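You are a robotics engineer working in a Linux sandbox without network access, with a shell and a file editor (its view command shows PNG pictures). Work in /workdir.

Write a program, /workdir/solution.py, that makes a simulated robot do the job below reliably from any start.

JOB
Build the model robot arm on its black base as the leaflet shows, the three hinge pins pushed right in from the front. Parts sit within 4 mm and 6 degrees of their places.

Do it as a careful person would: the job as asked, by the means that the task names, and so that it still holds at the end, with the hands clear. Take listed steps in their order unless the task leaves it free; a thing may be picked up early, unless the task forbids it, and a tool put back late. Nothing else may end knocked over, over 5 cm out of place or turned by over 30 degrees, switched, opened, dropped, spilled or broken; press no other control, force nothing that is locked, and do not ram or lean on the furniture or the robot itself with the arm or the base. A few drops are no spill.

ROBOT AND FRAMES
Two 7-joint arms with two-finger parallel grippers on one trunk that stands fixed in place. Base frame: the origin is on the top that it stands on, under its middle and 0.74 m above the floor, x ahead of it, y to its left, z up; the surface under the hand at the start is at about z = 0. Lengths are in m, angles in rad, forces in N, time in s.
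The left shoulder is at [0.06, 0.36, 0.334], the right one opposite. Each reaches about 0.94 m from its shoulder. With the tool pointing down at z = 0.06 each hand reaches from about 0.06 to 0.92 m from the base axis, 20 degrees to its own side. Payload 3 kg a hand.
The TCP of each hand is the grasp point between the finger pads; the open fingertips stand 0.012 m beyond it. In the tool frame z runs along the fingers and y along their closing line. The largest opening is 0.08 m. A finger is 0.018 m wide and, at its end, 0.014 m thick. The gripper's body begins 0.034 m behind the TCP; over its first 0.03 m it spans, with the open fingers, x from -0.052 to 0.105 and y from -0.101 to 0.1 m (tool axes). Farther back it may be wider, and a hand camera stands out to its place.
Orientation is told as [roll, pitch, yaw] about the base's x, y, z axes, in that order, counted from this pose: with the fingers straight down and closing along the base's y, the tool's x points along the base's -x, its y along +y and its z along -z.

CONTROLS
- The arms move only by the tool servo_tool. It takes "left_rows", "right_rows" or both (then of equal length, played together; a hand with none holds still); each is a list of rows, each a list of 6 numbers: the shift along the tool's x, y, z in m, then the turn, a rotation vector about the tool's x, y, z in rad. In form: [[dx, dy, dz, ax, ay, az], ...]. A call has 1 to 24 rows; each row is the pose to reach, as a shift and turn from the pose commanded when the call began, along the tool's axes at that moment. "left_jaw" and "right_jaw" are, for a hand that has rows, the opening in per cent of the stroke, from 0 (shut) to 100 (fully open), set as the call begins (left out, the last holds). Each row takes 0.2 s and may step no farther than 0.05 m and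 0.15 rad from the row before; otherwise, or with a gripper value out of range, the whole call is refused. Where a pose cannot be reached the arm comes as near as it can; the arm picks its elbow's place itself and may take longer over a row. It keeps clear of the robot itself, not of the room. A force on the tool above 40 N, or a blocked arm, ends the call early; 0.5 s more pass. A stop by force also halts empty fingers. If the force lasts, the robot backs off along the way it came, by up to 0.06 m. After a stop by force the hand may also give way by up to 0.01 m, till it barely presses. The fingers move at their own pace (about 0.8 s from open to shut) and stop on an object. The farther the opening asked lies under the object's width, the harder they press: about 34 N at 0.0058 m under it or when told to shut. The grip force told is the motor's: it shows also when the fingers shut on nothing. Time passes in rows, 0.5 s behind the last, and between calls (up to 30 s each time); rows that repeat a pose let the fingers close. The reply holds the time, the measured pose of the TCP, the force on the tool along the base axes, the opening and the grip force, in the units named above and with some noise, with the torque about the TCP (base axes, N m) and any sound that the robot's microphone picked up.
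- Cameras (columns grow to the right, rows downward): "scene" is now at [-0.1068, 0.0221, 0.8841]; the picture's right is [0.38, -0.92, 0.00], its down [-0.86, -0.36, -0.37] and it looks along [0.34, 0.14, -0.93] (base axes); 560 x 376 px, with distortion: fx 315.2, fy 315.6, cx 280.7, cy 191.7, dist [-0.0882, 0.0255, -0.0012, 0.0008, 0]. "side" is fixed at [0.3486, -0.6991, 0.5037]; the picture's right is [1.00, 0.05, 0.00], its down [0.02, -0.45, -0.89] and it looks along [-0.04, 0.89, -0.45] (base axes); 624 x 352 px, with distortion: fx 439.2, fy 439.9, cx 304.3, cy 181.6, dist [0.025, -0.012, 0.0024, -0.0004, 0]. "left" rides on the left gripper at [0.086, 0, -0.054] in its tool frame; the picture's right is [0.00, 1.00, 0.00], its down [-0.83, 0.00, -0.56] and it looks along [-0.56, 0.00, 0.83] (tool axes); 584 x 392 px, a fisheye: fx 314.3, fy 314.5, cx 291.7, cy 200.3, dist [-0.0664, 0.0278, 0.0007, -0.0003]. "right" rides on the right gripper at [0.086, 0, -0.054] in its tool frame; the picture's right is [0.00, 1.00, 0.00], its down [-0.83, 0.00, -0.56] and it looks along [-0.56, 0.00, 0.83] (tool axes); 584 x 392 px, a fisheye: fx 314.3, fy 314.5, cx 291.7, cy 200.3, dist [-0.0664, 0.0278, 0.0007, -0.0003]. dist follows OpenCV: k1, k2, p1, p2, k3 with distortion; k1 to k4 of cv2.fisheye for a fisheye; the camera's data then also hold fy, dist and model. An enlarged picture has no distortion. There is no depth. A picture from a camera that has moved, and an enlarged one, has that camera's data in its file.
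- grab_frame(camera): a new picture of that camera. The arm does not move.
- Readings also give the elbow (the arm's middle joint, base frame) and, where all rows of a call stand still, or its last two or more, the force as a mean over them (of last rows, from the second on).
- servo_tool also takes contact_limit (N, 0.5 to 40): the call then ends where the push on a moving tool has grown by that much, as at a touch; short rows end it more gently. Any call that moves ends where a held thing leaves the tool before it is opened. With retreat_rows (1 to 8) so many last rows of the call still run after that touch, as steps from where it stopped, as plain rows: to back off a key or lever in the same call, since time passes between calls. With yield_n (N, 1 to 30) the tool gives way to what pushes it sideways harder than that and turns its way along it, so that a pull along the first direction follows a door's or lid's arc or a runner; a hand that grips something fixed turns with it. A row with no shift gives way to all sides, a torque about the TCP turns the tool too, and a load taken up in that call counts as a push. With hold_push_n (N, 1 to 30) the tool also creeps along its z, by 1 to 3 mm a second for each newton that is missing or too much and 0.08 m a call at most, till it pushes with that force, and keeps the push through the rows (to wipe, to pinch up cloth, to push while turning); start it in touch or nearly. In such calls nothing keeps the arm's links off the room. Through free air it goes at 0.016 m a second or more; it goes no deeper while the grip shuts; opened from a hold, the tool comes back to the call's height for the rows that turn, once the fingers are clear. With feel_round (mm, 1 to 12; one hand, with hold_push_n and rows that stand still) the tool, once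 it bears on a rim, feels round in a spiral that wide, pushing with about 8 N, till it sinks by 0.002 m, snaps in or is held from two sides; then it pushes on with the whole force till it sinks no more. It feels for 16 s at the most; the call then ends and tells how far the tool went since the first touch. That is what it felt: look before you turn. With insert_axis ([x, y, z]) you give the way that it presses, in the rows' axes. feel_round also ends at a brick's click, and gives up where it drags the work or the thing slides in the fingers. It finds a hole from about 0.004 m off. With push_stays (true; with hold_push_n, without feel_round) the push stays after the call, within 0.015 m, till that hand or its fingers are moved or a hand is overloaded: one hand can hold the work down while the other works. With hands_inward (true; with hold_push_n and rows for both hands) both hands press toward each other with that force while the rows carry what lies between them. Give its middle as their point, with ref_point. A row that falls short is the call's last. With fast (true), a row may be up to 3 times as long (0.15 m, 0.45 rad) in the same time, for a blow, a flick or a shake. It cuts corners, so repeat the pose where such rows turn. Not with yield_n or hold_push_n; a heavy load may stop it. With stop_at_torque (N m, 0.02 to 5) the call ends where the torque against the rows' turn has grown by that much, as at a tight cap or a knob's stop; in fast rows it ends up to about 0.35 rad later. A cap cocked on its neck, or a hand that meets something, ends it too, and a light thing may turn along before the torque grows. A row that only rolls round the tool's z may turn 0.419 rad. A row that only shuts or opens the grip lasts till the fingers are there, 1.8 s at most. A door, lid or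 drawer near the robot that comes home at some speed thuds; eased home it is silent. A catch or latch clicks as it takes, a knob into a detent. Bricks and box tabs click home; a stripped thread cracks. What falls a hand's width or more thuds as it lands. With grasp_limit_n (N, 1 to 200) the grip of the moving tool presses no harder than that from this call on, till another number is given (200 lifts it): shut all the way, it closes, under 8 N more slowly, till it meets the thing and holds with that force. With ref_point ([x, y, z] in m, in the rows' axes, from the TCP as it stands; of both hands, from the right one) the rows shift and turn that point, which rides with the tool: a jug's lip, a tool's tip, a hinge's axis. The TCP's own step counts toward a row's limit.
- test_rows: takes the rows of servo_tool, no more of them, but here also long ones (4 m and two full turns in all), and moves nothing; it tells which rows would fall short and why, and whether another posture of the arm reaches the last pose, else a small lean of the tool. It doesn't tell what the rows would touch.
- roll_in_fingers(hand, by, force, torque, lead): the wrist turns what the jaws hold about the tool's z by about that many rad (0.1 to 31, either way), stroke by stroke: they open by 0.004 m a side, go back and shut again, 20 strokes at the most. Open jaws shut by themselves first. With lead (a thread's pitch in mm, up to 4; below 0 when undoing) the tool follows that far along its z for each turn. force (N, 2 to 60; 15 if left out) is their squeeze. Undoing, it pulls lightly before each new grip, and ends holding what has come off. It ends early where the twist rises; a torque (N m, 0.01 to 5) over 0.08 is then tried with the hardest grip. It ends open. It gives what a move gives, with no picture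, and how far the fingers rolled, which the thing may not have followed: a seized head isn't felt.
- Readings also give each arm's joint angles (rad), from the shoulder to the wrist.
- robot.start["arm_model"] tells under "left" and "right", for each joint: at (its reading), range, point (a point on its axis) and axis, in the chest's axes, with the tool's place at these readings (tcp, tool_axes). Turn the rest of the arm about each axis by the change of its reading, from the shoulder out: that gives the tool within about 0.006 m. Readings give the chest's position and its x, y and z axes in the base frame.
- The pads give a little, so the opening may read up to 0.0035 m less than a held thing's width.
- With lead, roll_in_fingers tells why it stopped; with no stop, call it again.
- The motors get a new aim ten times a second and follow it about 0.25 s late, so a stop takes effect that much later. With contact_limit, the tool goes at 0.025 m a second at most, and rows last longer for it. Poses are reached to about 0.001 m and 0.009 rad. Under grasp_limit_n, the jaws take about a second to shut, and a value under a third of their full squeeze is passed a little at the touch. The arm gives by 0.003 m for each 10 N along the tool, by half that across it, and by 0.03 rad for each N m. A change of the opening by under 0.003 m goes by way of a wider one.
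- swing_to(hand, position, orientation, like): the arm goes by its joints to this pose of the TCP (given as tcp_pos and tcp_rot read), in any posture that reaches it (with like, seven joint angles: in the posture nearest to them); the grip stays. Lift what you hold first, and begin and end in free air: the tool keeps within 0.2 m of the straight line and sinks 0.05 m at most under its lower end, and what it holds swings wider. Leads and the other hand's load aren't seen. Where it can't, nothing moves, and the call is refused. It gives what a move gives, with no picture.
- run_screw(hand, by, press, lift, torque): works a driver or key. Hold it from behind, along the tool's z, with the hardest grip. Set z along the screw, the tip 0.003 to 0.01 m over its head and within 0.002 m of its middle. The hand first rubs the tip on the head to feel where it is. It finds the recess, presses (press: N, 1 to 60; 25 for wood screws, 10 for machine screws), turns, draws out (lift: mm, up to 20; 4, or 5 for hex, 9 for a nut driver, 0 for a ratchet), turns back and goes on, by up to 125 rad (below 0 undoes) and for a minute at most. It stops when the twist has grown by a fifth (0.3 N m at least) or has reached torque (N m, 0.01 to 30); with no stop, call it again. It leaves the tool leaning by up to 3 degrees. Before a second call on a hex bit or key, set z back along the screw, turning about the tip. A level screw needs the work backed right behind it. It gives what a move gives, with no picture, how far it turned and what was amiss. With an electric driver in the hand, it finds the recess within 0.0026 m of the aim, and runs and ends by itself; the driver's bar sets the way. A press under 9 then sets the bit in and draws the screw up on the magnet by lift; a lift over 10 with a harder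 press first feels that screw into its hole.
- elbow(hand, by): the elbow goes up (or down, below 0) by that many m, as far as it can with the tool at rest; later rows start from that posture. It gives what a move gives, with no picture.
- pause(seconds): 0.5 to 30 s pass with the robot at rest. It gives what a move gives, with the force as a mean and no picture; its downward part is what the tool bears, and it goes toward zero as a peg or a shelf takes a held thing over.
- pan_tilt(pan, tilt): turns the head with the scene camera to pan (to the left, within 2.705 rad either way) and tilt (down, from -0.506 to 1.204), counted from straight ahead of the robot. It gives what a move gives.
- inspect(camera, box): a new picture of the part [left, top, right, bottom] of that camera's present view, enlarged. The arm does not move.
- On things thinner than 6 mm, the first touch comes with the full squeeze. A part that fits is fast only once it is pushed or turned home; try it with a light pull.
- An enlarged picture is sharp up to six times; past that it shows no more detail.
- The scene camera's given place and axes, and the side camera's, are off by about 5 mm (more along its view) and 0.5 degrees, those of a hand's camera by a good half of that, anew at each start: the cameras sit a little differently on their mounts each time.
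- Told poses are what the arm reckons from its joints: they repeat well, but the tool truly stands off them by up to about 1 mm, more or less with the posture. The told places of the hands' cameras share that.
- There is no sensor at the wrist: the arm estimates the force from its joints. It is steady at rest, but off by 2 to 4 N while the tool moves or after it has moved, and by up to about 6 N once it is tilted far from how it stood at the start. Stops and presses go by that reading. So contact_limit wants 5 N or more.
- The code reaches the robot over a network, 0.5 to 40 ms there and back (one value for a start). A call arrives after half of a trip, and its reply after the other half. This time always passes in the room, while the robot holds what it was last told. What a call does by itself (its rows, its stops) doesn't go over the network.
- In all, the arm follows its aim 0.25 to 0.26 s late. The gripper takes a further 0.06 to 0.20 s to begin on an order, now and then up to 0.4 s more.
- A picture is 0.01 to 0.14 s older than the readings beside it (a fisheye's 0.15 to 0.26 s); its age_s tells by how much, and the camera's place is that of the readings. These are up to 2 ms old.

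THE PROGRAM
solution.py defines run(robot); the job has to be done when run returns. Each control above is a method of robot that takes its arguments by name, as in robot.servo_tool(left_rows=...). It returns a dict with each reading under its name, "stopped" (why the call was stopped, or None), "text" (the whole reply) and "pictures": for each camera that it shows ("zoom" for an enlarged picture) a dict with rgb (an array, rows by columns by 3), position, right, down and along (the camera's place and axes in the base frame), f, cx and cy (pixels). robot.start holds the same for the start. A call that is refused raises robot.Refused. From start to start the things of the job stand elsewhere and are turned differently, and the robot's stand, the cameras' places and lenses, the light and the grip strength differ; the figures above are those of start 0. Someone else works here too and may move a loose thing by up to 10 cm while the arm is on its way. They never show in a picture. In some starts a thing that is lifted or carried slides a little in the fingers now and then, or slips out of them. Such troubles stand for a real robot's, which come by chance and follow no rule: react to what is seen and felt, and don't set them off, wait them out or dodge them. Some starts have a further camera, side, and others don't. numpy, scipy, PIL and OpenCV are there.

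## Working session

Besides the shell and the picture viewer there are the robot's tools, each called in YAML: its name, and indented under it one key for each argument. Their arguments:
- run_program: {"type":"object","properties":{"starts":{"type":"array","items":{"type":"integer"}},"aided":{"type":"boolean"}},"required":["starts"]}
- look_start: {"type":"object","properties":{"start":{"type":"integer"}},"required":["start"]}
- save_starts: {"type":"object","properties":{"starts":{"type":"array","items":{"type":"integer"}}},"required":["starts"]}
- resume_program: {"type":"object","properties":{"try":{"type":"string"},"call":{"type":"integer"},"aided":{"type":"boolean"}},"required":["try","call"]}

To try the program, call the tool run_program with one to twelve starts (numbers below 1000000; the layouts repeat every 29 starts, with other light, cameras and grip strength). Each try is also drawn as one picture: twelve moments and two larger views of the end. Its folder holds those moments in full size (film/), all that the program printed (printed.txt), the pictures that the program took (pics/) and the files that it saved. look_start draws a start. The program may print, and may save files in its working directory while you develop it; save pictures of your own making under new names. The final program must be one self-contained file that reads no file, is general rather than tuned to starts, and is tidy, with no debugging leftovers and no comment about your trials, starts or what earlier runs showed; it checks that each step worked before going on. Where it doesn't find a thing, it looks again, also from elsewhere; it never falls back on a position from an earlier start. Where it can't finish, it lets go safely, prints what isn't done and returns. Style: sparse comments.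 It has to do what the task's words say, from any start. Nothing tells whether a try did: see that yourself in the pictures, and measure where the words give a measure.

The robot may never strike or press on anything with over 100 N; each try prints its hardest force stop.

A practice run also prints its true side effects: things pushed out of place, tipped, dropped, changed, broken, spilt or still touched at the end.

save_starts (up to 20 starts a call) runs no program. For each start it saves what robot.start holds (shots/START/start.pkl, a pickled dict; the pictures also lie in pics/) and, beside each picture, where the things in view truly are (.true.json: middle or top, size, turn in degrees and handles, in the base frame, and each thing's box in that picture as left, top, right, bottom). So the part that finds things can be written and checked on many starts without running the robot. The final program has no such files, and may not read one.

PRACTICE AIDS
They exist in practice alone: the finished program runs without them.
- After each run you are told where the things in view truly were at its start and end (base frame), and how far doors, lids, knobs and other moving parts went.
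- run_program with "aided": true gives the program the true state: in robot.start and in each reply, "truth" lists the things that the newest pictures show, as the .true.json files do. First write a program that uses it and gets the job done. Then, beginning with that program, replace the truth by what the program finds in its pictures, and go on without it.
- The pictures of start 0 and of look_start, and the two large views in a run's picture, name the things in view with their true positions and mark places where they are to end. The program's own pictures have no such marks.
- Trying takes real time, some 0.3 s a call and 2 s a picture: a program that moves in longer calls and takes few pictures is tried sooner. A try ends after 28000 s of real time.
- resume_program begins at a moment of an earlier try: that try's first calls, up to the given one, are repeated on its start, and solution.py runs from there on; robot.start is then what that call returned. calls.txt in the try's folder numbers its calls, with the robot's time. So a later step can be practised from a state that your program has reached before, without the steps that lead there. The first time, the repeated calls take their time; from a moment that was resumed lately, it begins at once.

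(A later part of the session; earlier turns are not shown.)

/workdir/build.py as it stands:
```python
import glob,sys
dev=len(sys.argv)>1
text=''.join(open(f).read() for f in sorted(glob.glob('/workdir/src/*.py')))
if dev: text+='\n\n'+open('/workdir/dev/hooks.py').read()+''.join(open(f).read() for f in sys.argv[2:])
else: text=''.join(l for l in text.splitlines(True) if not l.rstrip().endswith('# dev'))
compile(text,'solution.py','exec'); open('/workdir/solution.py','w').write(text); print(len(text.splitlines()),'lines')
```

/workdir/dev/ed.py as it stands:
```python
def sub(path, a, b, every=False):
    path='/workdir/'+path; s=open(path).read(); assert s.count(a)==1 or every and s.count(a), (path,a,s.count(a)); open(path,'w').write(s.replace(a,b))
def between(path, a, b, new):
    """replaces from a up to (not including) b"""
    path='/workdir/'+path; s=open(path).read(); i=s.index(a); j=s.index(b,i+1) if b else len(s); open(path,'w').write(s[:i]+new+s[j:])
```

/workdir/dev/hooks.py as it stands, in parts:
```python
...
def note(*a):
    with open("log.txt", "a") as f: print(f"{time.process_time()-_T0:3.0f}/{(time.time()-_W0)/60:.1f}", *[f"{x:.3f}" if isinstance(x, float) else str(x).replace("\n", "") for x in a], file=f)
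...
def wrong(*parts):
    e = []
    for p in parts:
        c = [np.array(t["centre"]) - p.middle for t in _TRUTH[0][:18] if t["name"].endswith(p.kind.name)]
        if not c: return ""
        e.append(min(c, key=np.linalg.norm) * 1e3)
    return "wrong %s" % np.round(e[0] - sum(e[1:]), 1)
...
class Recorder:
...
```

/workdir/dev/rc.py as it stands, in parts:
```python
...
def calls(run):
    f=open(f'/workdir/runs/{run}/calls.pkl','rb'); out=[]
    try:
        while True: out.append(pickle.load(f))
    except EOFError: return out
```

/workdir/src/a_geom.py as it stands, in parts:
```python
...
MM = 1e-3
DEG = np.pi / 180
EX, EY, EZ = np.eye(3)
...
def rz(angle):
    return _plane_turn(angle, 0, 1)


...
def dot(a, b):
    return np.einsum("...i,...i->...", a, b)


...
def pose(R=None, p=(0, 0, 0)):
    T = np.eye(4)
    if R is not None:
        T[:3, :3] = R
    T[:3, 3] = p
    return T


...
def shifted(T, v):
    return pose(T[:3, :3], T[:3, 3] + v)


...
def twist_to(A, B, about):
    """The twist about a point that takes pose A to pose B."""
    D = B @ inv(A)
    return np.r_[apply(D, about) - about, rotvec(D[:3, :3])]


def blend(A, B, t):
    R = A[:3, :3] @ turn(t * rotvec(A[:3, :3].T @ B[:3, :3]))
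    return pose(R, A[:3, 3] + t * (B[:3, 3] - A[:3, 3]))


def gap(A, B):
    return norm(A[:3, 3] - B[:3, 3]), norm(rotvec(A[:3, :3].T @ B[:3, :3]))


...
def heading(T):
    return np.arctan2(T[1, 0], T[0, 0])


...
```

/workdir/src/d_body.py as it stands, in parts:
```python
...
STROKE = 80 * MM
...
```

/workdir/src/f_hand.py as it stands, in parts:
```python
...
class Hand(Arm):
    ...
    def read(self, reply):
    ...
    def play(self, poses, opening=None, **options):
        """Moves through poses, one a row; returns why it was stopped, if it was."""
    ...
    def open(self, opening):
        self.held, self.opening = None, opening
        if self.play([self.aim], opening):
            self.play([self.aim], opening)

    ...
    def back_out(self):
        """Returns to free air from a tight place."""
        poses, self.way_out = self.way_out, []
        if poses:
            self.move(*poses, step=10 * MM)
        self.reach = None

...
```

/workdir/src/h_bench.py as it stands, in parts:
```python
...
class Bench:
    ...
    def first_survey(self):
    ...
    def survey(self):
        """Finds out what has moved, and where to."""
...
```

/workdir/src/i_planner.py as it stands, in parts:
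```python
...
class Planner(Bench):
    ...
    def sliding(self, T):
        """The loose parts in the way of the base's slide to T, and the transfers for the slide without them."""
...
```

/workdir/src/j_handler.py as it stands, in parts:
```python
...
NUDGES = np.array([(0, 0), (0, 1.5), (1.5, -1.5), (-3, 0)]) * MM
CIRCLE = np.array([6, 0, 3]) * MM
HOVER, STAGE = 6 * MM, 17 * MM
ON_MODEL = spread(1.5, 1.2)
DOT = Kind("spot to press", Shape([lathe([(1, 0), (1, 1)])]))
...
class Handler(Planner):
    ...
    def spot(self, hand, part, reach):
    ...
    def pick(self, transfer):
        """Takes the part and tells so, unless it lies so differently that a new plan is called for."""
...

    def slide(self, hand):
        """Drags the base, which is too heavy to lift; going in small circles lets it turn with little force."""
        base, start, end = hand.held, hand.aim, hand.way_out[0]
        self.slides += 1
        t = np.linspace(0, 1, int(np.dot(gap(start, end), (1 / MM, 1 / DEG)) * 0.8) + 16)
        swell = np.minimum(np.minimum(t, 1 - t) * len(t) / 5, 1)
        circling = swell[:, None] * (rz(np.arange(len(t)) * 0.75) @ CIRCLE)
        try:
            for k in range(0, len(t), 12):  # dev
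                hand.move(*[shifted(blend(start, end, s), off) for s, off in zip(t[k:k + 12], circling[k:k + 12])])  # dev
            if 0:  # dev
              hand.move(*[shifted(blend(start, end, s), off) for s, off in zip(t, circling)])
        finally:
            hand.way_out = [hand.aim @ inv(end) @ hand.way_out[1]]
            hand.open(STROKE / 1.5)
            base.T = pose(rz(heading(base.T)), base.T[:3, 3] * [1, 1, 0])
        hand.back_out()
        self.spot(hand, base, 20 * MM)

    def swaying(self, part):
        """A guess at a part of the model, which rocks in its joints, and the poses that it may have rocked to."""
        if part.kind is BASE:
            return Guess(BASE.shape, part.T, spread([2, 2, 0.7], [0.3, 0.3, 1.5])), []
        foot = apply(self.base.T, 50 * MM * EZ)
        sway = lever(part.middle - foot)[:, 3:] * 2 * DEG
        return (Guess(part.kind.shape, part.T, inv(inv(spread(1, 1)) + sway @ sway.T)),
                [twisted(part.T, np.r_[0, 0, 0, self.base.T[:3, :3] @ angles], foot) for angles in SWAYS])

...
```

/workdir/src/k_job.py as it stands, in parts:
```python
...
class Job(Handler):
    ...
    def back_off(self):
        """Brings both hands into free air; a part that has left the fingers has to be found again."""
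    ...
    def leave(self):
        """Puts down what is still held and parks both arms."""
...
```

```bash
cd /workdir && cat src/i_planner.py && grep -n "BASE" src/b_parts.py && sed -n '/^BASE/,/^RING/p' src/b_parts.py
```

```text
# ---------------------------------------------------------------- what to do next

DETOUR, EASY_FIT, HARD_FIT = 1.5, 3.0, 4.8
SITES = sorted(((0.3 + abs(angle) / 360 + shift / 200, angle * DEG, shift * MM * rz(way * np.pi / 4) @ EX)
                for angle in (0, -28, 28, -55, 55, -90, 90, -135, 135) for shift in (0, 45, 90)
                for way in range(8 if shift else 1)), key=lambda site: site[0])[1:]
FOOTPRINT = box((-78, 66), 56, (11, 12)).skin(10 * MM)


class Planner(Bench):
    """Chooses hands and grips and, where no grip serves both ends, a place to set a part down and grip it anew."""

    def __init__(self, robot):
        super().__init__(robot)
        self.shy, self.siting, self.slides, self.put_off = SHY, [], 0, set()

    def fitted(self, step):
        return next((p for p in self.parts if p.step is step), None)

    def undone(self):
        return [step for step in LEAFLET if not self.fitted(step)]

    def loose(self, kind):
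        return [p for p in self.parts if p.kind is kind and not p.step]

    def host(self, step, parts=None):
        return next(p for p in parts or self.parts if p.kind is step.host and (p.step or p.kind is BASE))

    def goal(self, step, parts=None):
        return self.host(step, parts).T @ step.place

    def way(self, step, parts=None):
        return self.host(step, parts).T[:3, :3] @ step.way

    def supposing(self, **changes):
        trial = copy.copy(self)
        vars(trial).update(changes)
        return trial

    def ahead(self, due):
        """The parts as they will stand when a step is due."""
        parts, n = self.standing(), LEAFLET.index(due)
        for step in LEAFLET[:n]:
            if not self.fitted(step):
                parts.append(Part(step.kind, self.goal(step, parts), step))
        return [p for p in parts if p.step or p.kind not in PARTS
                or any(p.kind is step.kind and p.due in (step, None) for step in LEAFLET[n:])]

    def spaces(self, parts, without):
        obstacles = Obstacles(self.table, placed([p for p in parts if p is not without]))
        return [Space(hand, obstacles, self.other(hand).column, self.shy) for hand in self.hands]

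    def beginnings(self, part, parts, askew=False):
        """How a leg can begin: an arm's space, the visit that takes the part unless it is held, and the grips."""
        spaces = self.spaces(parts, part)
        return ([(space, (), [space.arm.grip]) for space in spaces if space.arm.held is part]
                or [(space, (Visit(space, part, part.outward, True, askew=askew),), None) for space in spaces])

    def fitting(self, space, step, parts, grips=None):
        outward = -self.way(step, parts) * (step.depth + 6 * MM)
        return Visit(space, Part(step.kind, self.goal(step, parts), step), outward, False, grips)

    def spots(self, part):
        """Free places on the table that are handy for one arm or the other, with their costs."""
        cells = Table.CELLS[::5, ::5].reshape(-1, 3)
        things = Obstacles(None, placed(self.standing(part))).room(cells + 8 * MM * EZ, ample=0.2)
        room = np.minimum(things, self.table.field[0, ::5, ::5].ravel() * MM) - part.kind.shape.radius
        away = norm(cells - self.base.middle, axis=1)
        costs = 2 * shortfall(room, 80 * MM) + 6 * shortfall(away, 0.3) + 20 * shortfall(0.5, away)
        costs[(room < 10 * MM) | (cells[:, 0] < 0.12)] = np.inf
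        spots = []
        for hand in self.hands * 2:
            handy = costs + ((norm((cells - hand.shoulder)[:, :2], axis=1) - 0.42) / 0.25) ** 2
            k = handy.argmin()
            if handy[k] < np.inf:
                spots.append((0.3 * costs[k], cells[k]))
                costs[norm(cells - cells[k], axis=1) < 0.1] = np.inf
        return spots

    def restings(self, part):
        """Poses in which the part can be left on the table or in an empty slot, with their costs."""
        kind = part.kind
        slots = [Part(kind, holder.T @ T @ at(z=2)) for holder in self.parts for k, T in holder.kind.slots if k is kind is PIN]
        out = [(0, slot) for slot in slots if all(norm(p.middle - slot.middle) > 30 * MM for p in self.loose(kind))]
        for cost, spot in self.spots(part):
            for stance, T in enumerate(kind.stances):
                poses = headings(kind, stance) if apply(T, kind.shape.corners)[:, 2].min() < MM else []
                out += [(cost + (stance > 0), Part(kind, shifted(T, spot - apply(T, kind.shape.middle) * [1, 1, 0])))
                        for T in poses[::1 + len(poses) // 13]]
        return out

    def hangings(self, hand):
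        """Poses, with their costs, in which a part that sits oddly in the fingers can be let go just above the table."""
        kind, out, spots = hand.held.kind, [], self.spots(hand.held)
        for tilt in np.arange(-45, 46, 15) * DEG:
            tool = pose(FINGERS_DOWN @ ry(tilt))
            T = tool @ inv(hand.grip.T)
            low = min(apply(T, kind.shape.corners)[:, 2].min(), apply(tool, hand_skin(hand.width))[:, 2].min() - 5 * MM)
            out += [(cost + 200 * (apply(T, kind.shape.middle)[2] - low), Part(kind, shifted(S @ T, spot - low * EZ)))
                    for cost, spot in spots for S in spins(8)]
        return out

    def direct(self, step, candidates, limit):
        parts = self.ahead(step)
        return cheapest([(0, [take + (self.fitting(space, step, parts, grips),)])
                         for part in candidates for space, take, grips in self.beginnings(part, parts)], limit)

    def detour(self, step, candidates, limit):
        """Sets a part down now where it can be gripped well when the step is due."""
        parts, options = self.ahead(step), []
        for part in candidates:
            beginnings = self.beginnings(part, self.standing(), True)
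            fits = [self.fitting(space, step, parts) for space in self.spaces(parts, part)]
            for cost, resting in self.restings(part):
                firsts = [take + (Visit(space, resting, DOWN_TO_TABLE, False, grips),) for space, take, grips in beginnings]
                seconds = [(Visit(put.space, resting, UP, True), put) for put in fits]
                options += [(cost + DETOUR * (1 + part.moves), legs) for legs in itertools.product(firsts, seconds)]
        return cheapest(options, limit)

    def chain(self, step, candidates, limit=14):
        """The cost and the transfers of the best way to fit one of the candidates."""
        direct = self.direct(step, candidates, min(limit, 9))
        if direct[0] < EASY_FIT:
            return direct
        return min(direct, self.detour(step, candidates, min(direct[0], limit)), key=lambda found: found[0])

    def move_to(self, part, restings):
        beginnings = self.beginnings(part, self.standing(), True)
        return cheapest([(cost, [take + (Visit(space, resting, DOWN_TO_TABLE, False, grips),)])
                         for cost, resting in restings for space, take, grips in beginnings], 14)[1]

    def aside(self, part):
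        """Transfers that bring a part to a free place, if possible to one that suits its step."""
        steps = [step for step in self.undone() if step.kind is part.kind and part.due in (step, None)]
        return steps and self.detour(steps[-1], [part], 14)[1] or self.move_to(part, self.restings(part))

    def righting(self, candidates):
        """Transfers that lay a part on its side if it is upside down, as one new grip is not enough to right it."""
        for part in candidates:
            up = part.kind.stances[0][2, :3]
            if part.T[2, :3] @ up < -0.7:
                return self.move_to(part, [(cost, p) for cost, p in self.restings(part) if p.T[2, :3] @ up > -0.7])
        return None

    def riddance(self, hand):
        """Transfers that put down what a hand holds, in one way or another."""
        return self.aside(hand.held) or self.move_to(hand.held, self.hangings(hand))

    def clearing(self, step, candidates):
        """Transfers that take a loose part out of the way of a step."""
        marks = np.array([self.goal(step, self.ahead(step))[:3, 3]] + [p.middle for p in candidates])
        away = {p: norm(marks - p.middle, axis=1).min() for p in self.standing(*candidates)}
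        near = sorted((p for p in away if p.kind in PARTS and not p.step and away[p] < 0.2), key=away.get)

        def works_without(parts):
            return self.supposing(parts=[p for p in self.parts if p not in parts]).chain(step, candidates)[1]

        if near and works_without(near):
            n = next(n for n in range(len(near)) if works_without(near[:n + 1]))
            return next(filter(None, map(self.aside, near[n::-1])), None)
        return None

    def trouble(self, T, steps, limit):
        """How hard the steps are with the base at T and no other loose part about; the hardest goes to the front."""
        total = 0.0
        for step in list(steps):
            trial = self.supposing(parts=[Part(BASE, T)] + [p for p in self.parts if p.kind in (RACK, PIN_REST, step.kind)])
            cost = trial.chain(step, trial.loose(step.kind), HARD_FIT + min(limit - total, 5))[0]
            total += np.clip(cost - HARD_FIT, 0, 5)
            if cost > HARD_FIT:
                steps.insert(0, steps.pop(steps.index(step)))
            if total >= limit:
                break
        return total

    def sliding(self, T):
        """The loose parts in the way of the base's slide to T, and the transfers for the slide without them."""
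        base = self.base
        swept = carried(np.array(through([base.T, T], 10 * MM)), FOOTPRINT)
        near = [p for p in self.standing(base) if Obstacles(None, placed([p])).room(swept).min() < 6 * MM]
        room = self.table.room(*swept.reshape(-1, 3).T).reshape(len(swept), -1).min(1)
        if room.min() < min(room[0], 6 * MM) or any(p.kind not in PARTS for p in near):
            return near, None
        return near, cheapest([(0, [(Slide(space, base, T),)]) for space in self.spaces(self.standing(*near), base)], 5)[1]

    def best_site(self):
        """The base's pose, or another one if a step would be too hard with it as it stands."""
        takeable = [part.kind for part in self.parts if part.kind in PARTS
                    and cheapest([(0, [take]) for _, take, _ in self.beginnings(part, [], True)], 9)[1]]
        best, steps = self.base.T, [step for step in LEAFLET if step.kind in takeable]
        least = self.trouble(best, steps, np.inf)
        note("  trouble", least, steps[0].title)  # dev
        for cost, angle, shift in SITES:
            T = pose(rz(angle) @ self.base.T[:3, :3], self.base.T[:3, 3] + shift)
            near, transfers = self.sliding(T) if cost + 0.5 < least else ([], None)
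            if transfers and (cost := cost + 0.5 * len(near)) < least:
                cost += self.trouble(T, steps, least - cost)
                if cost < least and all(map(self.aside, near)):
                    note("  site", cost, angle / DEG, shift, [p.kind.name for p in near])  # dev
                    least, best = cost, T
        return best

    def resite(self):
        """The next transfers that bring the base to its site, if it is not there."""
        if all(apart(self.base.T, T, 8, 4) for T in self.siting):
            self.siting = [self.base.T, self.best_site()]
        if not apart(self.base.T, self.siting[1], 8, 4):
            return None
        near, transfers = self.sliding(self.siting[1])
        return self.aside(near[0]) if near else transfers

    def prepare(self, step):
        """The transfers that lead to a step, if need be with less room to the robot's own body; marks its part."""
        loose = self.loose(step.kind)
        candidates = [p for p in loose if p.due is step] or [p for p in loose if not p.due] or loose
        for trial in (self.supposing(shy=shy) for shy in (SHY, 4 * MM, -4 * MM, -10 * MM) if candidates):
            cost, transfers = trial.chain(step, candidates)
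            note("  plan", step.title, trial.shy / MM, cost, len(transfers or ()))  # dev
            if transfers:
                transfers[0].part.due = step
            elif step is not self.undone()[0] and trial.supposing(parts=self.ahead(step)).chain(step, candidates)[1]:
                break
            if transfers := transfers or trial.righting(candidates) or trial.clearing(step, candidates):
                return transfers
        self.put_off.add(step)
        return None

    def plan(self):
        """The next transfers; what has to be moved for any step is moved while the model is still low."""
        step, *later = self.undone()
        for hand in self.hands:
            if hand.held:
                return hand.held.kind is step.kind and self.chain(step, [hand.held])[1] or self.riddance(hand)
        if step is LEAFLET[0] and self.slides < 4 and (transfers := self.resite()):
            return transfers
        for ahead in [step, *later]:
            if ahead not in self.put_off and not any(p.due is ahead for p in self.parts):
                transfers = self.prepare(ahead)
                if transfers and not transfers[0].goal.step:
                    return transfers
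        return self.prepare(step)
48:BASE = Kind("base", Shape(
135:KIT = (BASE, RACK, PIN_REST, *PARTS)
147:    Step("dial ring", RING, BASE, at(z=36), -EZ, 28),
148:    Step("turret", TURRET, BASE, at(z=46), -EZ, 18),
153:    Step("base motor", MOTOR, BASE, at(-52.4, 0, 8), -EZ, 10),
BASE = Kind("base", Shape(
    [box((-72.2, 60), 50, (0, 17.9), "black", 0.6), lathe([(32.9, 17), (32.9, 35.6)], "black", 0.6),
     box(12, 12, (35, 64), "grey", 1.0)],
    [mouth(circle(6.55) + (-52.4, 0), 2, 17.9, 1)]), spins(1), [Pinch((0, 0, 52), EY, 24), Pinch((0, 0, 52), EX, 24)])

RING = Kind("dial ring", Shape(
```

```bash
cd /workdir && cat dev/rc.py; python - <<'E'
exec(open('dev/rc.py').read())
C=calls('031_start12')
for i,(n,a,r) in enumerate(C):
    if n=='servo_tool' and isinstance(r,dict) and r['stopped'] and 'row 4' in r['stopped']:
        for j in (i-2,i-1,i):
            n,a,r=C[j]
            print(j,n,np.round(np.array(a.get('left_rows'))*1e3,1)[:12].tolist()); print(r['text'][:900]); print()
        break
E
```

```text
import pickle,numpy as np
np.set_printoptions(precision=3,suppress=True,linewidth=200)
def calls(run):
    f=open(f'/workdir/runs/{run}/calls.pkl','rb'); out=[]
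    try:
        while True: out.append(pickle.load(f))
    except EOFError: return out
81 servo_tool [[0.0, 0.0, 0.0, 0.0, 0.0, -0.0]]
time: 105.3
left_tcp_pos: [0.3055, 0.0849, 0.0556]
left_tcp_rot: [0.0, 0.002, -0.002]
left_contact_force: [0.5, -0.7, 0.0]
left_mean force: [0.51, -0.54, 0.29]
left_wrist_torque: [0.02, 0.19, 0.21]
left_grip_width: 0.024
left_grip_force: 21.8
left_joint angles: [-0.632, 0.712, 1.19, 2.67, -1.36, 0.668, 1.758]
left_elbow: [0.2909, 0.434, 0.553]
right_tcp_pos: [0.4321, -0.1048, 0.5624]
right_tcp_rot: [-0.002, 0.0, 0.599]
right_contact_force: [-0.3, -0.3, 0.7]
right_mean force: [-0.46, -0.6, 0.8]
right_wrist_torque: [-0.1, 0.02, -0.07]
right_grip_width: 0.08
right_grip_force: 0.1
right_joint angles: [0.559, -0.298, 0.035, 1.799, 0.007, 1.641, -0.007]
right_elbow: [0.0458, -0.3651, 0.6602]
left joints allow a turn about the tool's z of: [5.411, -2.094]
chest position: [0.0002, 0.0, 0.334]
chest axes: [[1.0, 0.0, 0.0], [0.0, 1.0, 0.0], [0.0, 0.0, 1.0]]
head pan, tilt: [0.201, 1.171]

82 servo_tool [[0.0, 0.0, 0.0, 0.0, 0.0, -0.0], [-0.9, 0.8, -0.6, 0.0, 0.0, 16.3], [-0.2, 2.4, -1.2, 0.1, 0.1, 32.5], [2.3, 2.9, -1.8, 0.1, 0.1, 48.8], [4.8, 0.7, -2.4, 0.2, 0.1, 65.1], [4.9, -3.4, -3.0, 0.2, 0.2, 81.3], [1.3, -5.9, -3.0, 0.3, 0.2, 97.6], [-3.1, -5.2, -3.0, 0.3, 0.2, 113.9], [-5.8, -1.7, -3.0, 0.4, 0.3, 130.2], [-5.4, 2.7, -3.0, 0.4, 0.3, 146.4], [-2.1, 5.6, -3.0, 0.5, 0.3, 162.7], [2.3, 5.5, -3.0, 0.5, 0.4, 179.0]]
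time: 108.2
left_tcp_pos: [0.3054, 0.0896, 0.0571]
left_tcp_rot: [0.0, -0.002, -0.171]
left_contact_force: [9.4, -5.3, -2.4]
left_wrist_torque: [0.03, 0.09, 0.21]
left_grip_width: 0.024
left_grip_force: 21.4
left_joint angles: [-0.654, 0.707, 1.203, 2.683, -1.367, 0.668, 1.585]
left_elbow: [0.287, 0.4381, 0.5548]
right_tcp_pos: [0.4322, -0.1048, 0.5623]
right_tcp_rot: [-0.002, 0.0, 0.599]
right_contact_force: [-0.7, 0.2, 0.2]
right_wrist_torque: [0.03, 0.06, -0.18]
right_grip_width: 0.08
right_grip_force: 0.1
right_joint angles: [0.559, -0.298, 0.035, 1.799, 0.007, 1.641, -0.007]
right_elbow: [0.0458, -0.3651, 0.6602]
left joints allow a turn about the tool's z of: [5.236, -2.269]
chest position: [0.0002, 0.0, 0.334]
chest axes: [[1.0, 0.0, -0.0001], [0.0, 1.0, 0.0], [0.0001, 0.0, 1.0]]
head pan, tilt: [0.202, 1.171]

83 servo_tool [[2.6, -3.6, 0.0, 0.0, 0.0, 16.3], [2.0, -7.9, 0.0, 0.1, 0.1, 32.5], [-1.4, -10.7, 0.0, 0.1, 0.1, 48.8], [-5.8, -10.5, 0.0, 0.2, 0.1, 65.1], [-8.8, -7.3, 0.0, 0.2, 0.2, 81.3], [-8.9, -2.9, -0.0, 0.3, 0.2, 97.6], [-5.9, 0.4, -0.0, 0.3, 0.2, 113.9], [-1.6, 0.7, -0.0, 0.4, 0.3, 130.2], [1.9, -2.0, 0.0, 0.4, 0.3, 146.4], [2.6, -6.3, 0.0, 0.5, 0.3, 162.7], [0.1, -10.0, 0.0, 0.5, 0.4, 179.0], [-4.2, -11.0, 0.0, 0.5, 0.4, 195.2]]
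time: 109.3
left_tcp_pos: [0.302, 0.087, 0.0574]
left_tcp_rot: [0.0, 0.005, -0.195]
left_contact_force: [-1.5, 2.6, 0.5]
left_wrist_torque: [-0.24, 0.38, -0.01]
left_grip_width: 0.024
left_grip_force: 22.2
left_joint angles: [-0.649, 0.71, 1.206, 2.683, -1.356, 0.672, 1.562]
left_elbow: [0.289, 0.4371, 0.554]
right_tcp_pos: [0.4321, -0.1049, 0.5623]
right_tcp_rot: [-0.002, 0.0, 0.599]
right_contact_force: [0.0, 0.2, -0.2]
right_wrist_torque: [-0.08, 0.13, -0.12]
right_grip_width: 0.08
right_grip_force: 0.1
right_joint angles: [0.559, -0.298, 0.035, 1.799, 0.007, 1.641, -0.007]
right_elbow: [0.0458, -0.3651, 0.6602]
left joints allow a turn about the tool's z of: [5.236, -2.269]
chest position: [0.0002, 0.0, 0.334]
chest axes: [[1.0, 0.0, 0.0], [0.0, 1.0, 0.0], [0.0, 0.0, 1.0]]
head pan, tilt: [0.201, 1.171]
stops so far: 1, the hardest at 40 N
stopped in row 4 (left hand): the force on t
```

```bash
cd /workdir && python - <<'E'
exec(open('dev/ed.py').read())
between('src/j_handler.py','    def slide(self, hand):','    def swaying(self, part):','''    def slide(self, hand):
        """Drags the base, which is too heavy to lift; going in small circles lets it turn with little force."""
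        base, start, end = hand.held, hand.aim, hand.way_out[0]
        self.slides += 1
        n = int(np.dot(gap(start, end), (0.8 / MM, 1 / DEG))) + 5
        rows = np.arange(n + 17)
        circles = np.minimum(np.minimum(rows, rows[::-1]) / 5, 1)[:, None] * (rz(rows * PACE[0]) @ CIRCLE)
        poses = [shifted(blend(start, end, min(row / n, 1)), circles[row]) for row in rows]
        for row in rows[::12]:
            if hand.play(poses[row:row + 12]) or abs(hand.width - hand.grip.width) > 3 * MM:
                break
        hand.way_out = [hand.aim @ inv(end) @ hand.way_out[1]]
        hand.open(STROKE / 1.5)
        base.T = pose(rz(heading(base.T)), base.T[:3, 3] * [1, 1, 0])
        hand.back_out()
        self.spot(hand, base, 20 * MM)

''')
sub('src/j_handler.py','CIRCLE = np.array([6, 0, 3]) * MM\n','CIRCLE = np.array([6, 0, 3]) * MM\nPACE = [0.5]\n')
E
sed -n '/def slide/,/def swaying/p' src/j_handler.py | tail -5; sed -n '/^class Slide/,/^class Transfer/p' src/e_plan.py
cat > dev/exp_slide.py <<'E'

def run(robot):
    robot = Recorder(robot); job = Job(robot); job.first_survey(); T0 = job.base.T
    for ang, sh, w in [(a, s, w) for s in (45, 25, 0) for a in (-55, 55) for w in range(8)]:
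        T1 = pose(rz(ang * DEG) @ T0[:3, :3], T0[:3, 3] + sh * MM * rz(w * np.pi / 4) @ EX)
        near, tr = job.sliding(T1)
        if tr and not near: break
    note("try", ang, sh, w)
    for k, c in enumerate([(8, 0, 4, .5), (8, 0, 0, .5), (8, 0, 8, .5), (6, 0, 4, .5), (9, 0, 5, .35), (7, 0, 4, .7)]):
        CIRCLE[:] = np.array(c[:3]) * MM; PACE[0] = c[3]
        goal = max((T1, T0), key=lambda T: gap(T, job.base.T)[1])
        try:
            near, tr = job.sliding(goal); note("SLIDE", c, len(near), heading(job.base.T) / DEG, heading(goal) / DEG)
            job.pick(tr[0])
            note("RESULT", twist_to(goal, job.base.T, goal[:3, 3]) * [1e3, 1e3, 1e3, 1 / DEG, 1 / DEG, 1 / DEG], wrong(job.base))
        except Mishap as m:
            note("MISHAP", m); job.back_off(); job.survey()
    job.leave()
E
sed -i 's/FOOTPRINT = box((-78, 66), 56,/FOOTPRINT = box((-78, 66), 56,/' src/i_planner.py; python build.py dev dev/exp_slide.py
```

```text
        base.T = pose(rz(heading(base.T)), base.T[:3, 3] * [1, 1, 0])
        hand.back_out()
        self.spot(hand, base, 20 * MM)

    def swaying(self, part):
class Slide(Visit):
    """Ways for a hand to take a part and to slide it over the table to a goal."""

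    def __init__(self, space, part, goal):
        super().__init__(space, part, UP, True)
        self.change = goal @ inv(part.T)

    def loaded_path(self, T, grip):
        end = self.change @ T
        poses = [end, shifted(end, -75 * MM * end[:3, 2])]
        return self.hand_cost([T, *poses], grip.width + 30 * MM, False), poses


class Transfer:
2701 lines
```

run_program:
  starts: [12,17]
  aided: true

```text
start 12: the program ran to its end; ended at 316 s after 212 calls; force stops 4, the hardest at 40 N; side effects: none; picture: runs/032_start12/film.png
truly, at the start (base frame, m): model base middle [0.3, 0.085, 0.032], turned 0.0 degrees; dial ring middle [0.136, 0.056, 0.005], turned 128.0 degrees; turret middle [0.207, 0.299, 0.035], turned 71.0 degrees; lower arm middle [0.367, 0.223, 0.01], turned -92.0 degrees; elbow housing middle [0.371, 0.321, 0.045], turned 161.0 degrees; forearm middle [0.443, 0.085, 0.016], turned -84.0 degrees; wrist housing middle [0.204, -0.078, 0.018], turned -122.0 degrees; hinge pin middle [0.32, -0.088, 0.014], turned -111.0 degrees; hinge pin middle [0.301, -0.135, 0.014], turned -111.0 degrees; hinge pin middle [0.284, -0.181, 0.014], turned -111.0 degrees; axis motor middle [0.497, -0.299, 0.02], turned 150.0 degrees; axis motor middle [0.517, -0.137, 0.02], turned 48.0 degrees; axis motor middle [0.455, -0.022, 0.02], turned 166.0 degrees; tool flange middle [0.317, -0.018, 0.018], turned -29.0 degrees; stylus middle [0.405, -0.297, 0.046], turned -90.0 degrees; leaflet middle [0.641, 0.119, 0.133], turned -93.0 degrees
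truly, at the end (base frame, m): model base middle [0.282, 0.114, 0.032], turned -35.0 degrees; dial ring middle [0.136, 0.056, 0.005], turned 128.0 degrees; turret middle [0.207, 0.299, 0.035], turned 71.0 degrees; lower arm middle [0.367, 0.223, 0.01], turned -92.0 degrees; elbow housing middle [0.371, 0.321, 0.045], turned 161.0 degrees; forearm middle [0.443, 0.085, 0.016], turned -84.0 degrees; wrist housing middle [0.204, -0.078, 0.018], turned -122.0 degrees; hinge pin middle [0.32, -0.088, 0.014], turned -111.0 degrees; hinge pin middle [0.301, -0.135, 0.014], turned -111.0 degrees; hinge pin middle [0.284, -0.181, 0.014], turned -111.0 degrees; axis motor middle [0.497, -0.299, 0.02], turned 150.0 degrees; axis motor middle [0.517, -0.137, 0.02], turned 48.0 degrees; axis motor middle [0.455, -0.022, 0.02], turned 166.0 degrees; tool flange middle [0.317, -0.018, 0.018], turned -29.0 degrees; stylus middle [0.405, -0.297, 0.046], turned -90.0 degrees

start 17: the program ran to its end; ended at 348 s after 225 calls; force stops 4, the hardest at 40 N; side effects: none; picture: runs/032_start17/film.png
truly, at the start (base frame, m): model base middle [0.294, 0.408, 0.032], turned -91.0 degrees; dial ring middle [0.243, 0.609, 0.005], turned 85.0 degrees; turret middle [0.163, 0.51, 0.035], turned -173.0 degrees; lower arm middle [0.378, 0.591, 0.01], turned -100.0 degrees; elbow housing middle [0.324, 0.758, 0.045], turned -157.0 degrees; forearm middle [0.009, 0.185, 0.016], turned 118.0 degrees; wrist housing middle [0.219, -0.024, 0.018], turned -14.0 degrees; hinge pin middle [0.34, 0.21, 0.014], turned -97.0 degrees; hinge pin middle [0.333, 0.159, 0.014], turned -97.0 degrees; hinge pin middle [0.327, 0.11, 0.014], turned -97.0 degrees; axis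 motor middle [0.396, 0.498, 0.02], turned 22.0 degrees; axis motor middle [0.219, 0.275, 0.02], turned -27.0 degrees; axis motor middle [0.151, 0.252, 0.02], turned 87.0 degrees; tool flange middle [0.154, 0.2, 0.018], turned 103.0 degrees; stylus middle [0.421, 0.005, 0.046], turned -86.0 degrees; leaflet middle [0.569, 0.43, 0.133], turned -86.0 degrees
truly, at the end (base frame, m): model base middle [0.308, 0.402, 0.032], turned -110.0 degrees; dial ring middle [0.243, 0.609, 0.005], turned 85.0 degrees; turret middle [0.163, 0.51, 0.035], turned -173.0 degrees; lower arm middle [0.378, 0.591, 0.01], turned -100.0 degrees; elbow housing middle [0.324, 0.758, 0.045], turned -157.0 degrees; forearm middle [0.009, 0.185, 0.016], turned 118.0 degrees; wrist housing middle [0.219, -0.024, 0.018], turned -14.0 degrees; hinge pin middle [0.34, 0.21, 0.014], turned -97.0 degrees; hinge pin middle [0.333, 0.159, 0.014], turned -97.0 degrees; hinge pin middle [0.327, 0.11, 0.014], turned -97.0 degrees; axis motor middle [0.396, 0.498, 0.02], turned 22.0 degrees; axis motor middle [0.219, 0.275, 0.02], turned -27.0 degrees; axis motor middle [0.151, 0.252, 0.02], turned 87.0 degrees; tool flange middle [0.154, 0.2, 0.018], turned 103.0 degrees; stylus middle [0.421, 0.005, 0.046], turned -86.0 degrees
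```

```bash
cd /workdir && for s in 12 17; do echo == $s; grep -E "SLIDE|RESULT|MISHAP|try|play .* 12 |play .*stop|force" runs/032_start$s/log.txt | cut -c1-170; done
```

```text
== 12
 19/2.8 try -55 45 3
 19/2.8 SLIDE (8, 0, 4, 0.5) 0 0.024 -54.976
 19/3.3 play right 12 {} err [-4.73  0.13 -2.65  1.26  4.77 14.87] F [-9.9 -0.7 -5.3] M [-0.21, 0.22, 0.17] w 0.024  
 19/3.3 play right 12 {} err [-5.75  1.53 -1.5   0.75  3.67 16.14] F [-12.1   3.6  -4.2] M [-0.16, 0.14, -0.12] w 0.024  
 19/3.4 play right 12 {} err [-5.58  3.9  -0.86  3.49  0.63 18.37] F [-12.2   9.5  -1.5] M [-0.26, 0.1, -0.06] w 0.024  
 19/3.5 play right 12 {} err [-4.42  4.9  -0.8   2.86  0.71 12.63] F [-7.1 12.2 -4.7] M [0.07, 0.21, 0.03] w 0.024  
 19/3.6 play right 12 {} err [-2.62  5.04 -0.84  5.68 -1.12 14.87] F [-1.9 11.8 -5.2] M [-0.07, 0.07, 0.14] w 0.024  
 19/3.6 play right 12 {} err [-0.49  4.19 -0.58  7.91 -0.68  8.11] F [ 3.5 12.  -6.2] M [-0.19, 0.21, -0.23] w 0.024  
 19/3.7 play right 12 {} err [ 0.55  2.8  -0.84  5.89 -4.71  6.37] F [ 3.4  9.7 -5.5] M [-0.1, -0.05, 0.02] w 0.024  
 19/3.8 play right 12 {} err [ 1.57  2.52 -0.99  5.22 -4.14  4.63] F [ 7.8  8.6 -7.1] M [0.08, -0.04, -0.21] w 0.024  
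 19/3.9 play right 12 {} err [ 1.62  2.76 -0.39  1.12 -7.02 -0.35] F [ 6.5  7.5 -4. ] M [-0.09, 0.2, -0.08] w 0.024  
 20/4.0 RESULT [-2.95 -0.12  0.02  0.13 -0.02  0.07] wrong [ 0.3  0.3 -0.1]
 20/4.0 SLIDE (8, 0, 0, 0.5) 0 -54.902 0.024
 20/4.6 play right 12 {} err [-5.62 -0.21  0.   -2.96  0.64  0.06] F [-18.2  -4.6   3.7] M [-0.11, -0.35, -0.45] w 0.024  
 20/4.7 play right 12 {} err [-6.7   1.59  0.05 -0.26  5.12 -5.52] F [-17.7   2.8   2.8] M [-0.07, -0.15, -0.37] w 0.024  
 20/4.7 play right 12 {} err [-5.07  2.69 -0.04  1.74  3.76 -5.13] F [-15.    4.    1.1] M [0.19, -0.12, -0.29] w 0.024  
 20/4.8 play right 12 {} err [ -0.84   6.97  -0.44   0.6    2.6  -99.72] F [-2.2 -0.2  1.1] M [0.26, -0.19, 0.0] w 0.024 stopped in row 4 (right hand): the force on the t
 20/4.9 RESULT [-22.47  16.36  -0.45   0.13   0.19 -33.73] wrong [1.5 0.3 0.3]
 20/4.9 SLIDE (8, 0, 8, 0.5) 0 -33.709 0.024
 20/5.4 play left 12 {} err [-4.23 -0.86 -2.01  1.69 -0.75 -4.21] F [ -5.9  -2.1 -19.3] M [-0.4, -0.46, 0.27] w 0.024  
 20/5.4 play left 12 {} err [-3.08 -0.07 -1.29 -0.78  3.33 -1.96] F [-9.4  3.5 -6.1] M [-0.17, -0.06, 0.03] w 0.024  
 20/5.5 play left 12 {} err [ -9.58   8.15  -0.39   3.88  -2.57 -28.7 ] F [-0.5  6.1  1. ] M [-0.25, -0.05, -0.03] w 0.024 stopped in row 11 (left hand): the force on the
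 20/5.6 RESULT [-17.26   7.29   0.22   0.09   0.22 -15.5 ] wrong [-0.9  0.1 -0.3]
 20/5.6 SLIDE (6, 0, 4, 0.5) 0 -15.473 -54.976
 20/6.1 play right 12 {} err [-5.11 -0.43 -2.66 -0.62  1.78 13.69] F [-12.4  -1.   -0.5] M [0.03, 0.25, 0.02] w 0.024  
 20/6.2 play right 12 {} err [-5.88  1.33 -1.34  0.64  1.95 20.17] F [-9.   5.2 -4. ] M [-0.16, 0.24, 0.24] w 0.024  
 20/6.2 play right 12 {} err [-3.21  2.35 -0.84  1.21 -2.44 23.65] F [-5.   6.8 -3.4] M [0.01, -0.11, 0.22] w 0.024  
 20/6.3 play right 12 {} err [-1.5   2.91 -0.81  1.94 -2.45 18.13] F [-0.5  8.8 -3.2] M [-0.04, 0.26, 0.0] w 0.024  
 20/6.4 play right 12 {} err [-0.34  3.06 -0.38  5.72  0.02 17.61] F [ 3.3  8.4 -4.9] M [-0.06, 0.09, 0.44] w 0.024  
 20/6.4 play right 12 {} err [ 0.67  3.03 -0.26  5.89 -3.21 -4.07] F [ 2.2 10.  -2.9] M [-0.27, 0.11, -0.36] w 0.024  
 20/6.5 play right 12 {} err [ 1.32  0.08  3.42 -0.49 -2.78  0.95] F [-0.9 -3.7  6.9] M [0.07, -0.08, -0.09] w 0.024  
 21/6.6 RESULT [ 1.52 -2.42  0.47  0.21  0.    0.  ] wrong [ 0.8  0.6 -0.6]
 21/6.6 SLIDE (9, 0, 5, 0.35) 0 -54.971 0.024
 21/6.8 play right 12 {} err [-2.03  2.53 -2.72  0.6   0.47 -0.06] F [-4.6  8.4 -8. ] M [-0.23, 0.25, -0.24] w 0.024  
 21/6.9 play right 12 {} err [  6.65  -5.01  -2.19  -6.63  -4.41 -31.91] F [-0.1 -2.   0. ] M [0.22, 0.05, 0.03] w 0.024 stopped in row 12 (right hand): the force on the 
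 21/7.0 RESULT [-17.31  25.56  -0.2    0.12   0.12 -43.12] wrong [0.7 1.3 0.1]
 21/7.0 SLIDE (7, 0, 4, 0.7) 0 -43.100 0.024
 22/7.7 play left 12 {} err [ 2.35 -1.55 -2.24  3.17  1.45 -6.93] F [ 6.8 -5.9 -2.7] M [-0.01, -0.16, -0.24] w 0.024  
 22/7.7 play left 12 {} err [   1.      9.75   -1.84    2.39    0.25 -106.37] F [ 1.8  1.2 -1.3] M [-0.23, 0.29, 0.04] w 0.024 stopped in row 4 (left hand): the force on 
 22/7.8 RESULT [-17.76  23.5   -0.2   -0.05   0.16 -35.22] wrong [-0.3  1.9  0.1]
== 17
 27/3.4 try -55 45 0
 27/3.4 SLIDE (8, 0, 4, 0.5) 0 -91.011 -146.011
 27/3.9 play right 12 {} err [-6.98  0.35 -3.06 -5.69  1.24  9.44] F [-12.8  -7.1  -3.1] M [0.25, -0.09, 0.09] w 0.024  
 27/3.9 play right 12 {} err [-7.09  2.28 -2.16  3.06 -1.83  9.34] F [-11.7   4.5   0.8] M [-0.04, -0.17, -0.16] w 0.024  
 27/4.0 play right 12 {} err [-7.82  3.16 -1.53  3.82  0.02 17.95] F [-11.9   5.2  -2.2] M [0.13, -0.05, 0.3] w 0.024  
 27/4.3 play right 12 {} err [ -9.54   1.9   -1.23   1.45  -0.83 129.85] F [ 1.3 -1.8 -1.4] M [0.27, 0.01, -0.07] w 0.024 stopped in row 2 (right hand): the force on the 
 27/4.4 RESULT [-32.66  -6.29   0.03   0.05   0.25  35.59] wrong [-0.1 -0.4 -0.2]
 27/4.4 SLIDE (8, 0, 0, 0.5) 0 -110.427 -146.011
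 27/4.8 play right 12 {} err [-9.31  1.86  0.23 -2.05  1.54 16.91] F [-15.6   0.4   1. ] M [0.05, -0.09, 0.38] w 0.024  
 27/4.9 play right 12 {} err [-7.33  2.89  0.11 -1.21  0.25 12.48] F [-11.6   2.9  -0.1] M [0.22, -0.07, 0.08] w 0.024  
 27/5.0 play right 12 {} err [-6.55  3.31  0.13  2.42  1.26 11.75] F [-10.8   4.8   0. ] M [0.1, -0.15, -0.06] w 0.024  
 27/5.1 play right 12 {} err [-5.25  3.68  0.33  5.38 -0.64 16.68] F [-6.9  9.2  0.4] M [-0.08, -0.17, 0.05] w 0.024  
 27/5.1 play right 12 {} err [-2.64  3.49  0.04  8.37 -3.96 11.61] F [-2.1 10.3  1. ] M [-0.49, 0.02, 0.12] w 0.024  
 27/5.2 play right 12 {} err [-0.6   2.76  0.03  2.52  0.86 -0.89] F [ 1.3 12.   0.1] M [-0.05, -0.06, -0.06] w 0.024  
 27/5.4 RESULT [-1.56  0.53  0.42 -0.24  0.39  0.19] wrong [-0.1 -1.1 -0.6]
 27/5.4 SLIDE (8, 0, 8, 0.5) 0 -145.824 -91.011
 27/5.7 play right 12 {} err [-5.58 -1.15 -6.46 -5.69  5.93 -1.6 ] F [-8.1 -1.9 -1.3] M [-0.27, -0.09, -0.17] w 0.024  
 27/5.8 play right 12 {} err [-6.44  0.54 -4.73 -7.9   3.58 -0.06] F [-8.6  1.4 -6.7] M [-0.03, -0.07, -0.17] w 0.024  
 27/5.8 play right 12 {} err [-6.6   1.31 -3.49 -3.99  1.82 -1.86] F [-8.2  4.9 -6.6] M [-0.11, -0.13, -0.32] w 0.024  
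 27/5.9 play right 12 {} err [-4.43  2.43 -2.84  0.15 -1.03  0.01] F [-5.1  5.6 -6.6] M [0.01, 0.01, -0.19] w 0.024  
 27/6.0 play right 12 {} err [-3.11  2.82 -2.29  0.27 -0.84 -2.12] F [-2.3  8.9 -6. ] M [0.23, -0.04, -0.17] w 0.024  
 27/6.1 play right 12 {} err [-1.59  2.61 -1.82  3.31 -1.29 -5.24] F [ 0.2  9.5 -5.7] M [0.08, 0.07, -0.41] w 0.024  
 27/6.2 play right 12 {} err [ 0.55  2.17 -1.26  7.47 -1.03 -8.37] F [ 3.3 10.1 -6.4] M [0.29, -0.02, -0.31] w 0.024  
 27/6.2 play right 12 {} err [ 1.71  2.52 -0.51  6.64 -1.66 -5.68] F [ 4.8  7.6 -3.7] M [-0.08, -0.02, -0.17] w 0.024  
 27/6.3 play right 12 {} err [ 0.27 -3.98  2.85  4.73  3.32  5.22] F [-0.1 -2.5 -0.1] M [0.07, -0.05, -0.07] w 0.024 stopped in row 6 (right hand): the force on the tool 
 28/6.3 RESULT [ -5.08 -10.3    0.54  -0.3    0.17   0.5 ] wrong [ 0.4 -0.9 -0.7]
 28/6.4 SLIDE (6, 0, 4, 0.5) 0 -90.510 -146.011
 28/6.9 play left 12 {} err [-5.04 -0.51 -2.23 -1.79  5.07  9.98] F [-12.5  -2.6   0.1] M [-0.29, 0.27, 0.38] w 0.024  
 28/6.9 play left 12 {} err [-5.11  1.22 -1.04 -0.52  8.1  10.23] F [-15.8   0.7   1.4] M [-0.13, -0.07, 0.27] w 0.024  
 28/7.0 play left 12 {} err [-4.25  3.13 -0.16  0.41  8.04 10.47] F [-12.    8.3   4.9] M [-0.43, 0.23, 0.17] w 0.024  
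 28/7.1 play left 12 {} err [-3.09  4.08 -0.21 -0.87  3.39 11.71] F [-5.1 14.2 -5.3] M [-0.57, 0.25, -0.05] w 0.024  
 28/7.2 play left 12 {} err [-3.37  4.93 -0.34 -0.78  1.22 15.6 ] F [-6.9 14.4  1.2] M [-0.09, 0.27, 0.41] w 0.024  
 28/7.2 play left 12 {} err [ -3.57   0.38  -0.33   3.17   9.55 115.56] F [-0.2 -3.7  0.1] M [-0.23, 0.21, 0.18] w 0.024 stopped in row 4 (left hand): the force on the to
 28/7.3 RESULT [-25.87  -3.34   0.23   0.12   0.23  23.08] wrong [ 1.  -0.7 -0.4]
 28/7.3 SLIDE (9, 0, 5, 0.35) 0 -122.931 -91.011
 28/7.7 play right 12 {} err [-1.94  1.76 -3.91 -0.68  0.32 -5.69] F [ 0.2  9.6 -8.4] M [-0.2, 0.25, -0.4] w 0.024  
 28/7.8 play right 12 {} err [ 6.23 -1.93 -2.94 -6.08  0.23 -4.6 ] F [11.9  2.8 -2.5] M [-0.01, 0.17, 0.15] w 0.024  
 28/7.9 play right 12 {} err [-5.   -1.29 -1.78 -3.7   1.23 -4.82] F [-10.6  -8.3  -1.2] M [-0.06, -0.38, -0.16] w 0.024  
 28/7.9 play right 12 {} err [-0.82  2.74 -1.31  6.44  4.19 -6.69] F [ 1.  10.9 -3.6] M [-0.15, 0.03, -0.29] w 0.024  
 28/8.0 play right 12 {} err [ 7.5  -3.87 -1.86 -9.9  -0.97 -2.29] F [11.1 -8.4 -1.7] M [-0.4, -0.04, 0.01] w 0.024  
 28/8.1 RESULT [-6.64 -7.05  0.2  -0.35  0.17  0.05] wrong [-0.1 -0.2 -0.4]
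 28/8.1 SLIDE (7, 0, 4, 0.7) 0 -90.964 -146.011
 29/8.6 play left 12 {} err [ 1.15 -2.15 -2.52 -2.67 -1.51  3.34] F [  5.7 -12.    0.9] M [-0.09, -0.21, -0.27] w 0.024  
 29/8.7 play left 12 {} err [ 0.37  2.94 -1.4  -2.85 -1.31  6.63] F [ 5.1  9.7 -6.8] M [-0.25, 0.65, 0.18] w 0.024  
 29/8.7 play left 12 {} err [-4.83  1.19 -0.41 -1.69  8.01  4.64] F [-14.5   0.1   3. ] M [-0.23, 0.25, -0.01] w 0.024  
 29/8.7 play left 12 {} err [ -3.42 -10.79  -0.05  -2.44   5.23 119.93] F [0.6 0.6 0.7] M [-0.38, 0.22, -0.06] w 0.024 stopped in row 2 (left hand): the force on the tool
 29/8.8 RESULT [-32.53  -4.85   0.61   0.1    0.09  36.3 ] wrong [-0.1 -0.8 -0.8]
```

```bash
cd /workdir && python - <<'E'
exec(open('dev/ed.py').read())
between('src/j_handler.py','    def slide(self, hand):','    def swaying(self, part):','''    def slide(self, hand):
        """Drags the base, which is too heavy to carry; a pull upward and small circles let it turn with little force."""
        base, (end, above) = hand.held, hand.way_out
        self.slides += 1
        for _ in range(4):
            start, goal = shifted(hand.aim, PACE[1] * MM * EZ), shifted(end, PACE[2] * MM * EZ)
            n = int(np.dot(gap(start, goal), (0.8 / MM, 1 / DEG))) + 5
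            rows = np.arange(n + 17)
            circles = 8 * MM * np.minimum(np.minimum(rows, rows[::-1]) / 5, 1)[:, None] * (rz(rows * PACE[0]) @ EX)
            if not hand.play([shifted(blend(start, goal, min(row / n, 1)), circles[row]) for row in rows]) or not hand.holds:
                break
        hand.play([hand.T])
        hand.way_out = [hand.aim @ inv(end) @ above]
        hand.open(STROKE / 1.5)
        base.T = pose(rz(heading(base.T)), base.T[:3, 3] * [1, 1, 0])
        hand.back_out()
        self.spot(hand, base, 20 * MM)

''')
sub('src/j_handler.py','CIRCLE = np.array([6, 0, 3]) * MM\nPACE = [0.5]\n','PACE = [0.5, 6, 10]\n')
sub('dev/exp_slide.py','[(8, 0, 4, .5), (8, 0, 0, .5), (8, 0, 8, .5), (6, 0, 4, .5), (9, 0, 5, .35), (7, 0, 4, .7)]','[(.5, 6, 10), (.5, 6, 10), (.5, 7, 14), (.5, 7, 14), (.35, 6, 12), (.35, 6, 12)]')
sub('dev/exp_slide.py','CIRCLE[:] = np.array(c[:3]) * MM; PACE[0] = c[3]','PACE[:] = c')
E
python build.py dev dev/exp_slide.py
```

```text
2701 lines
```

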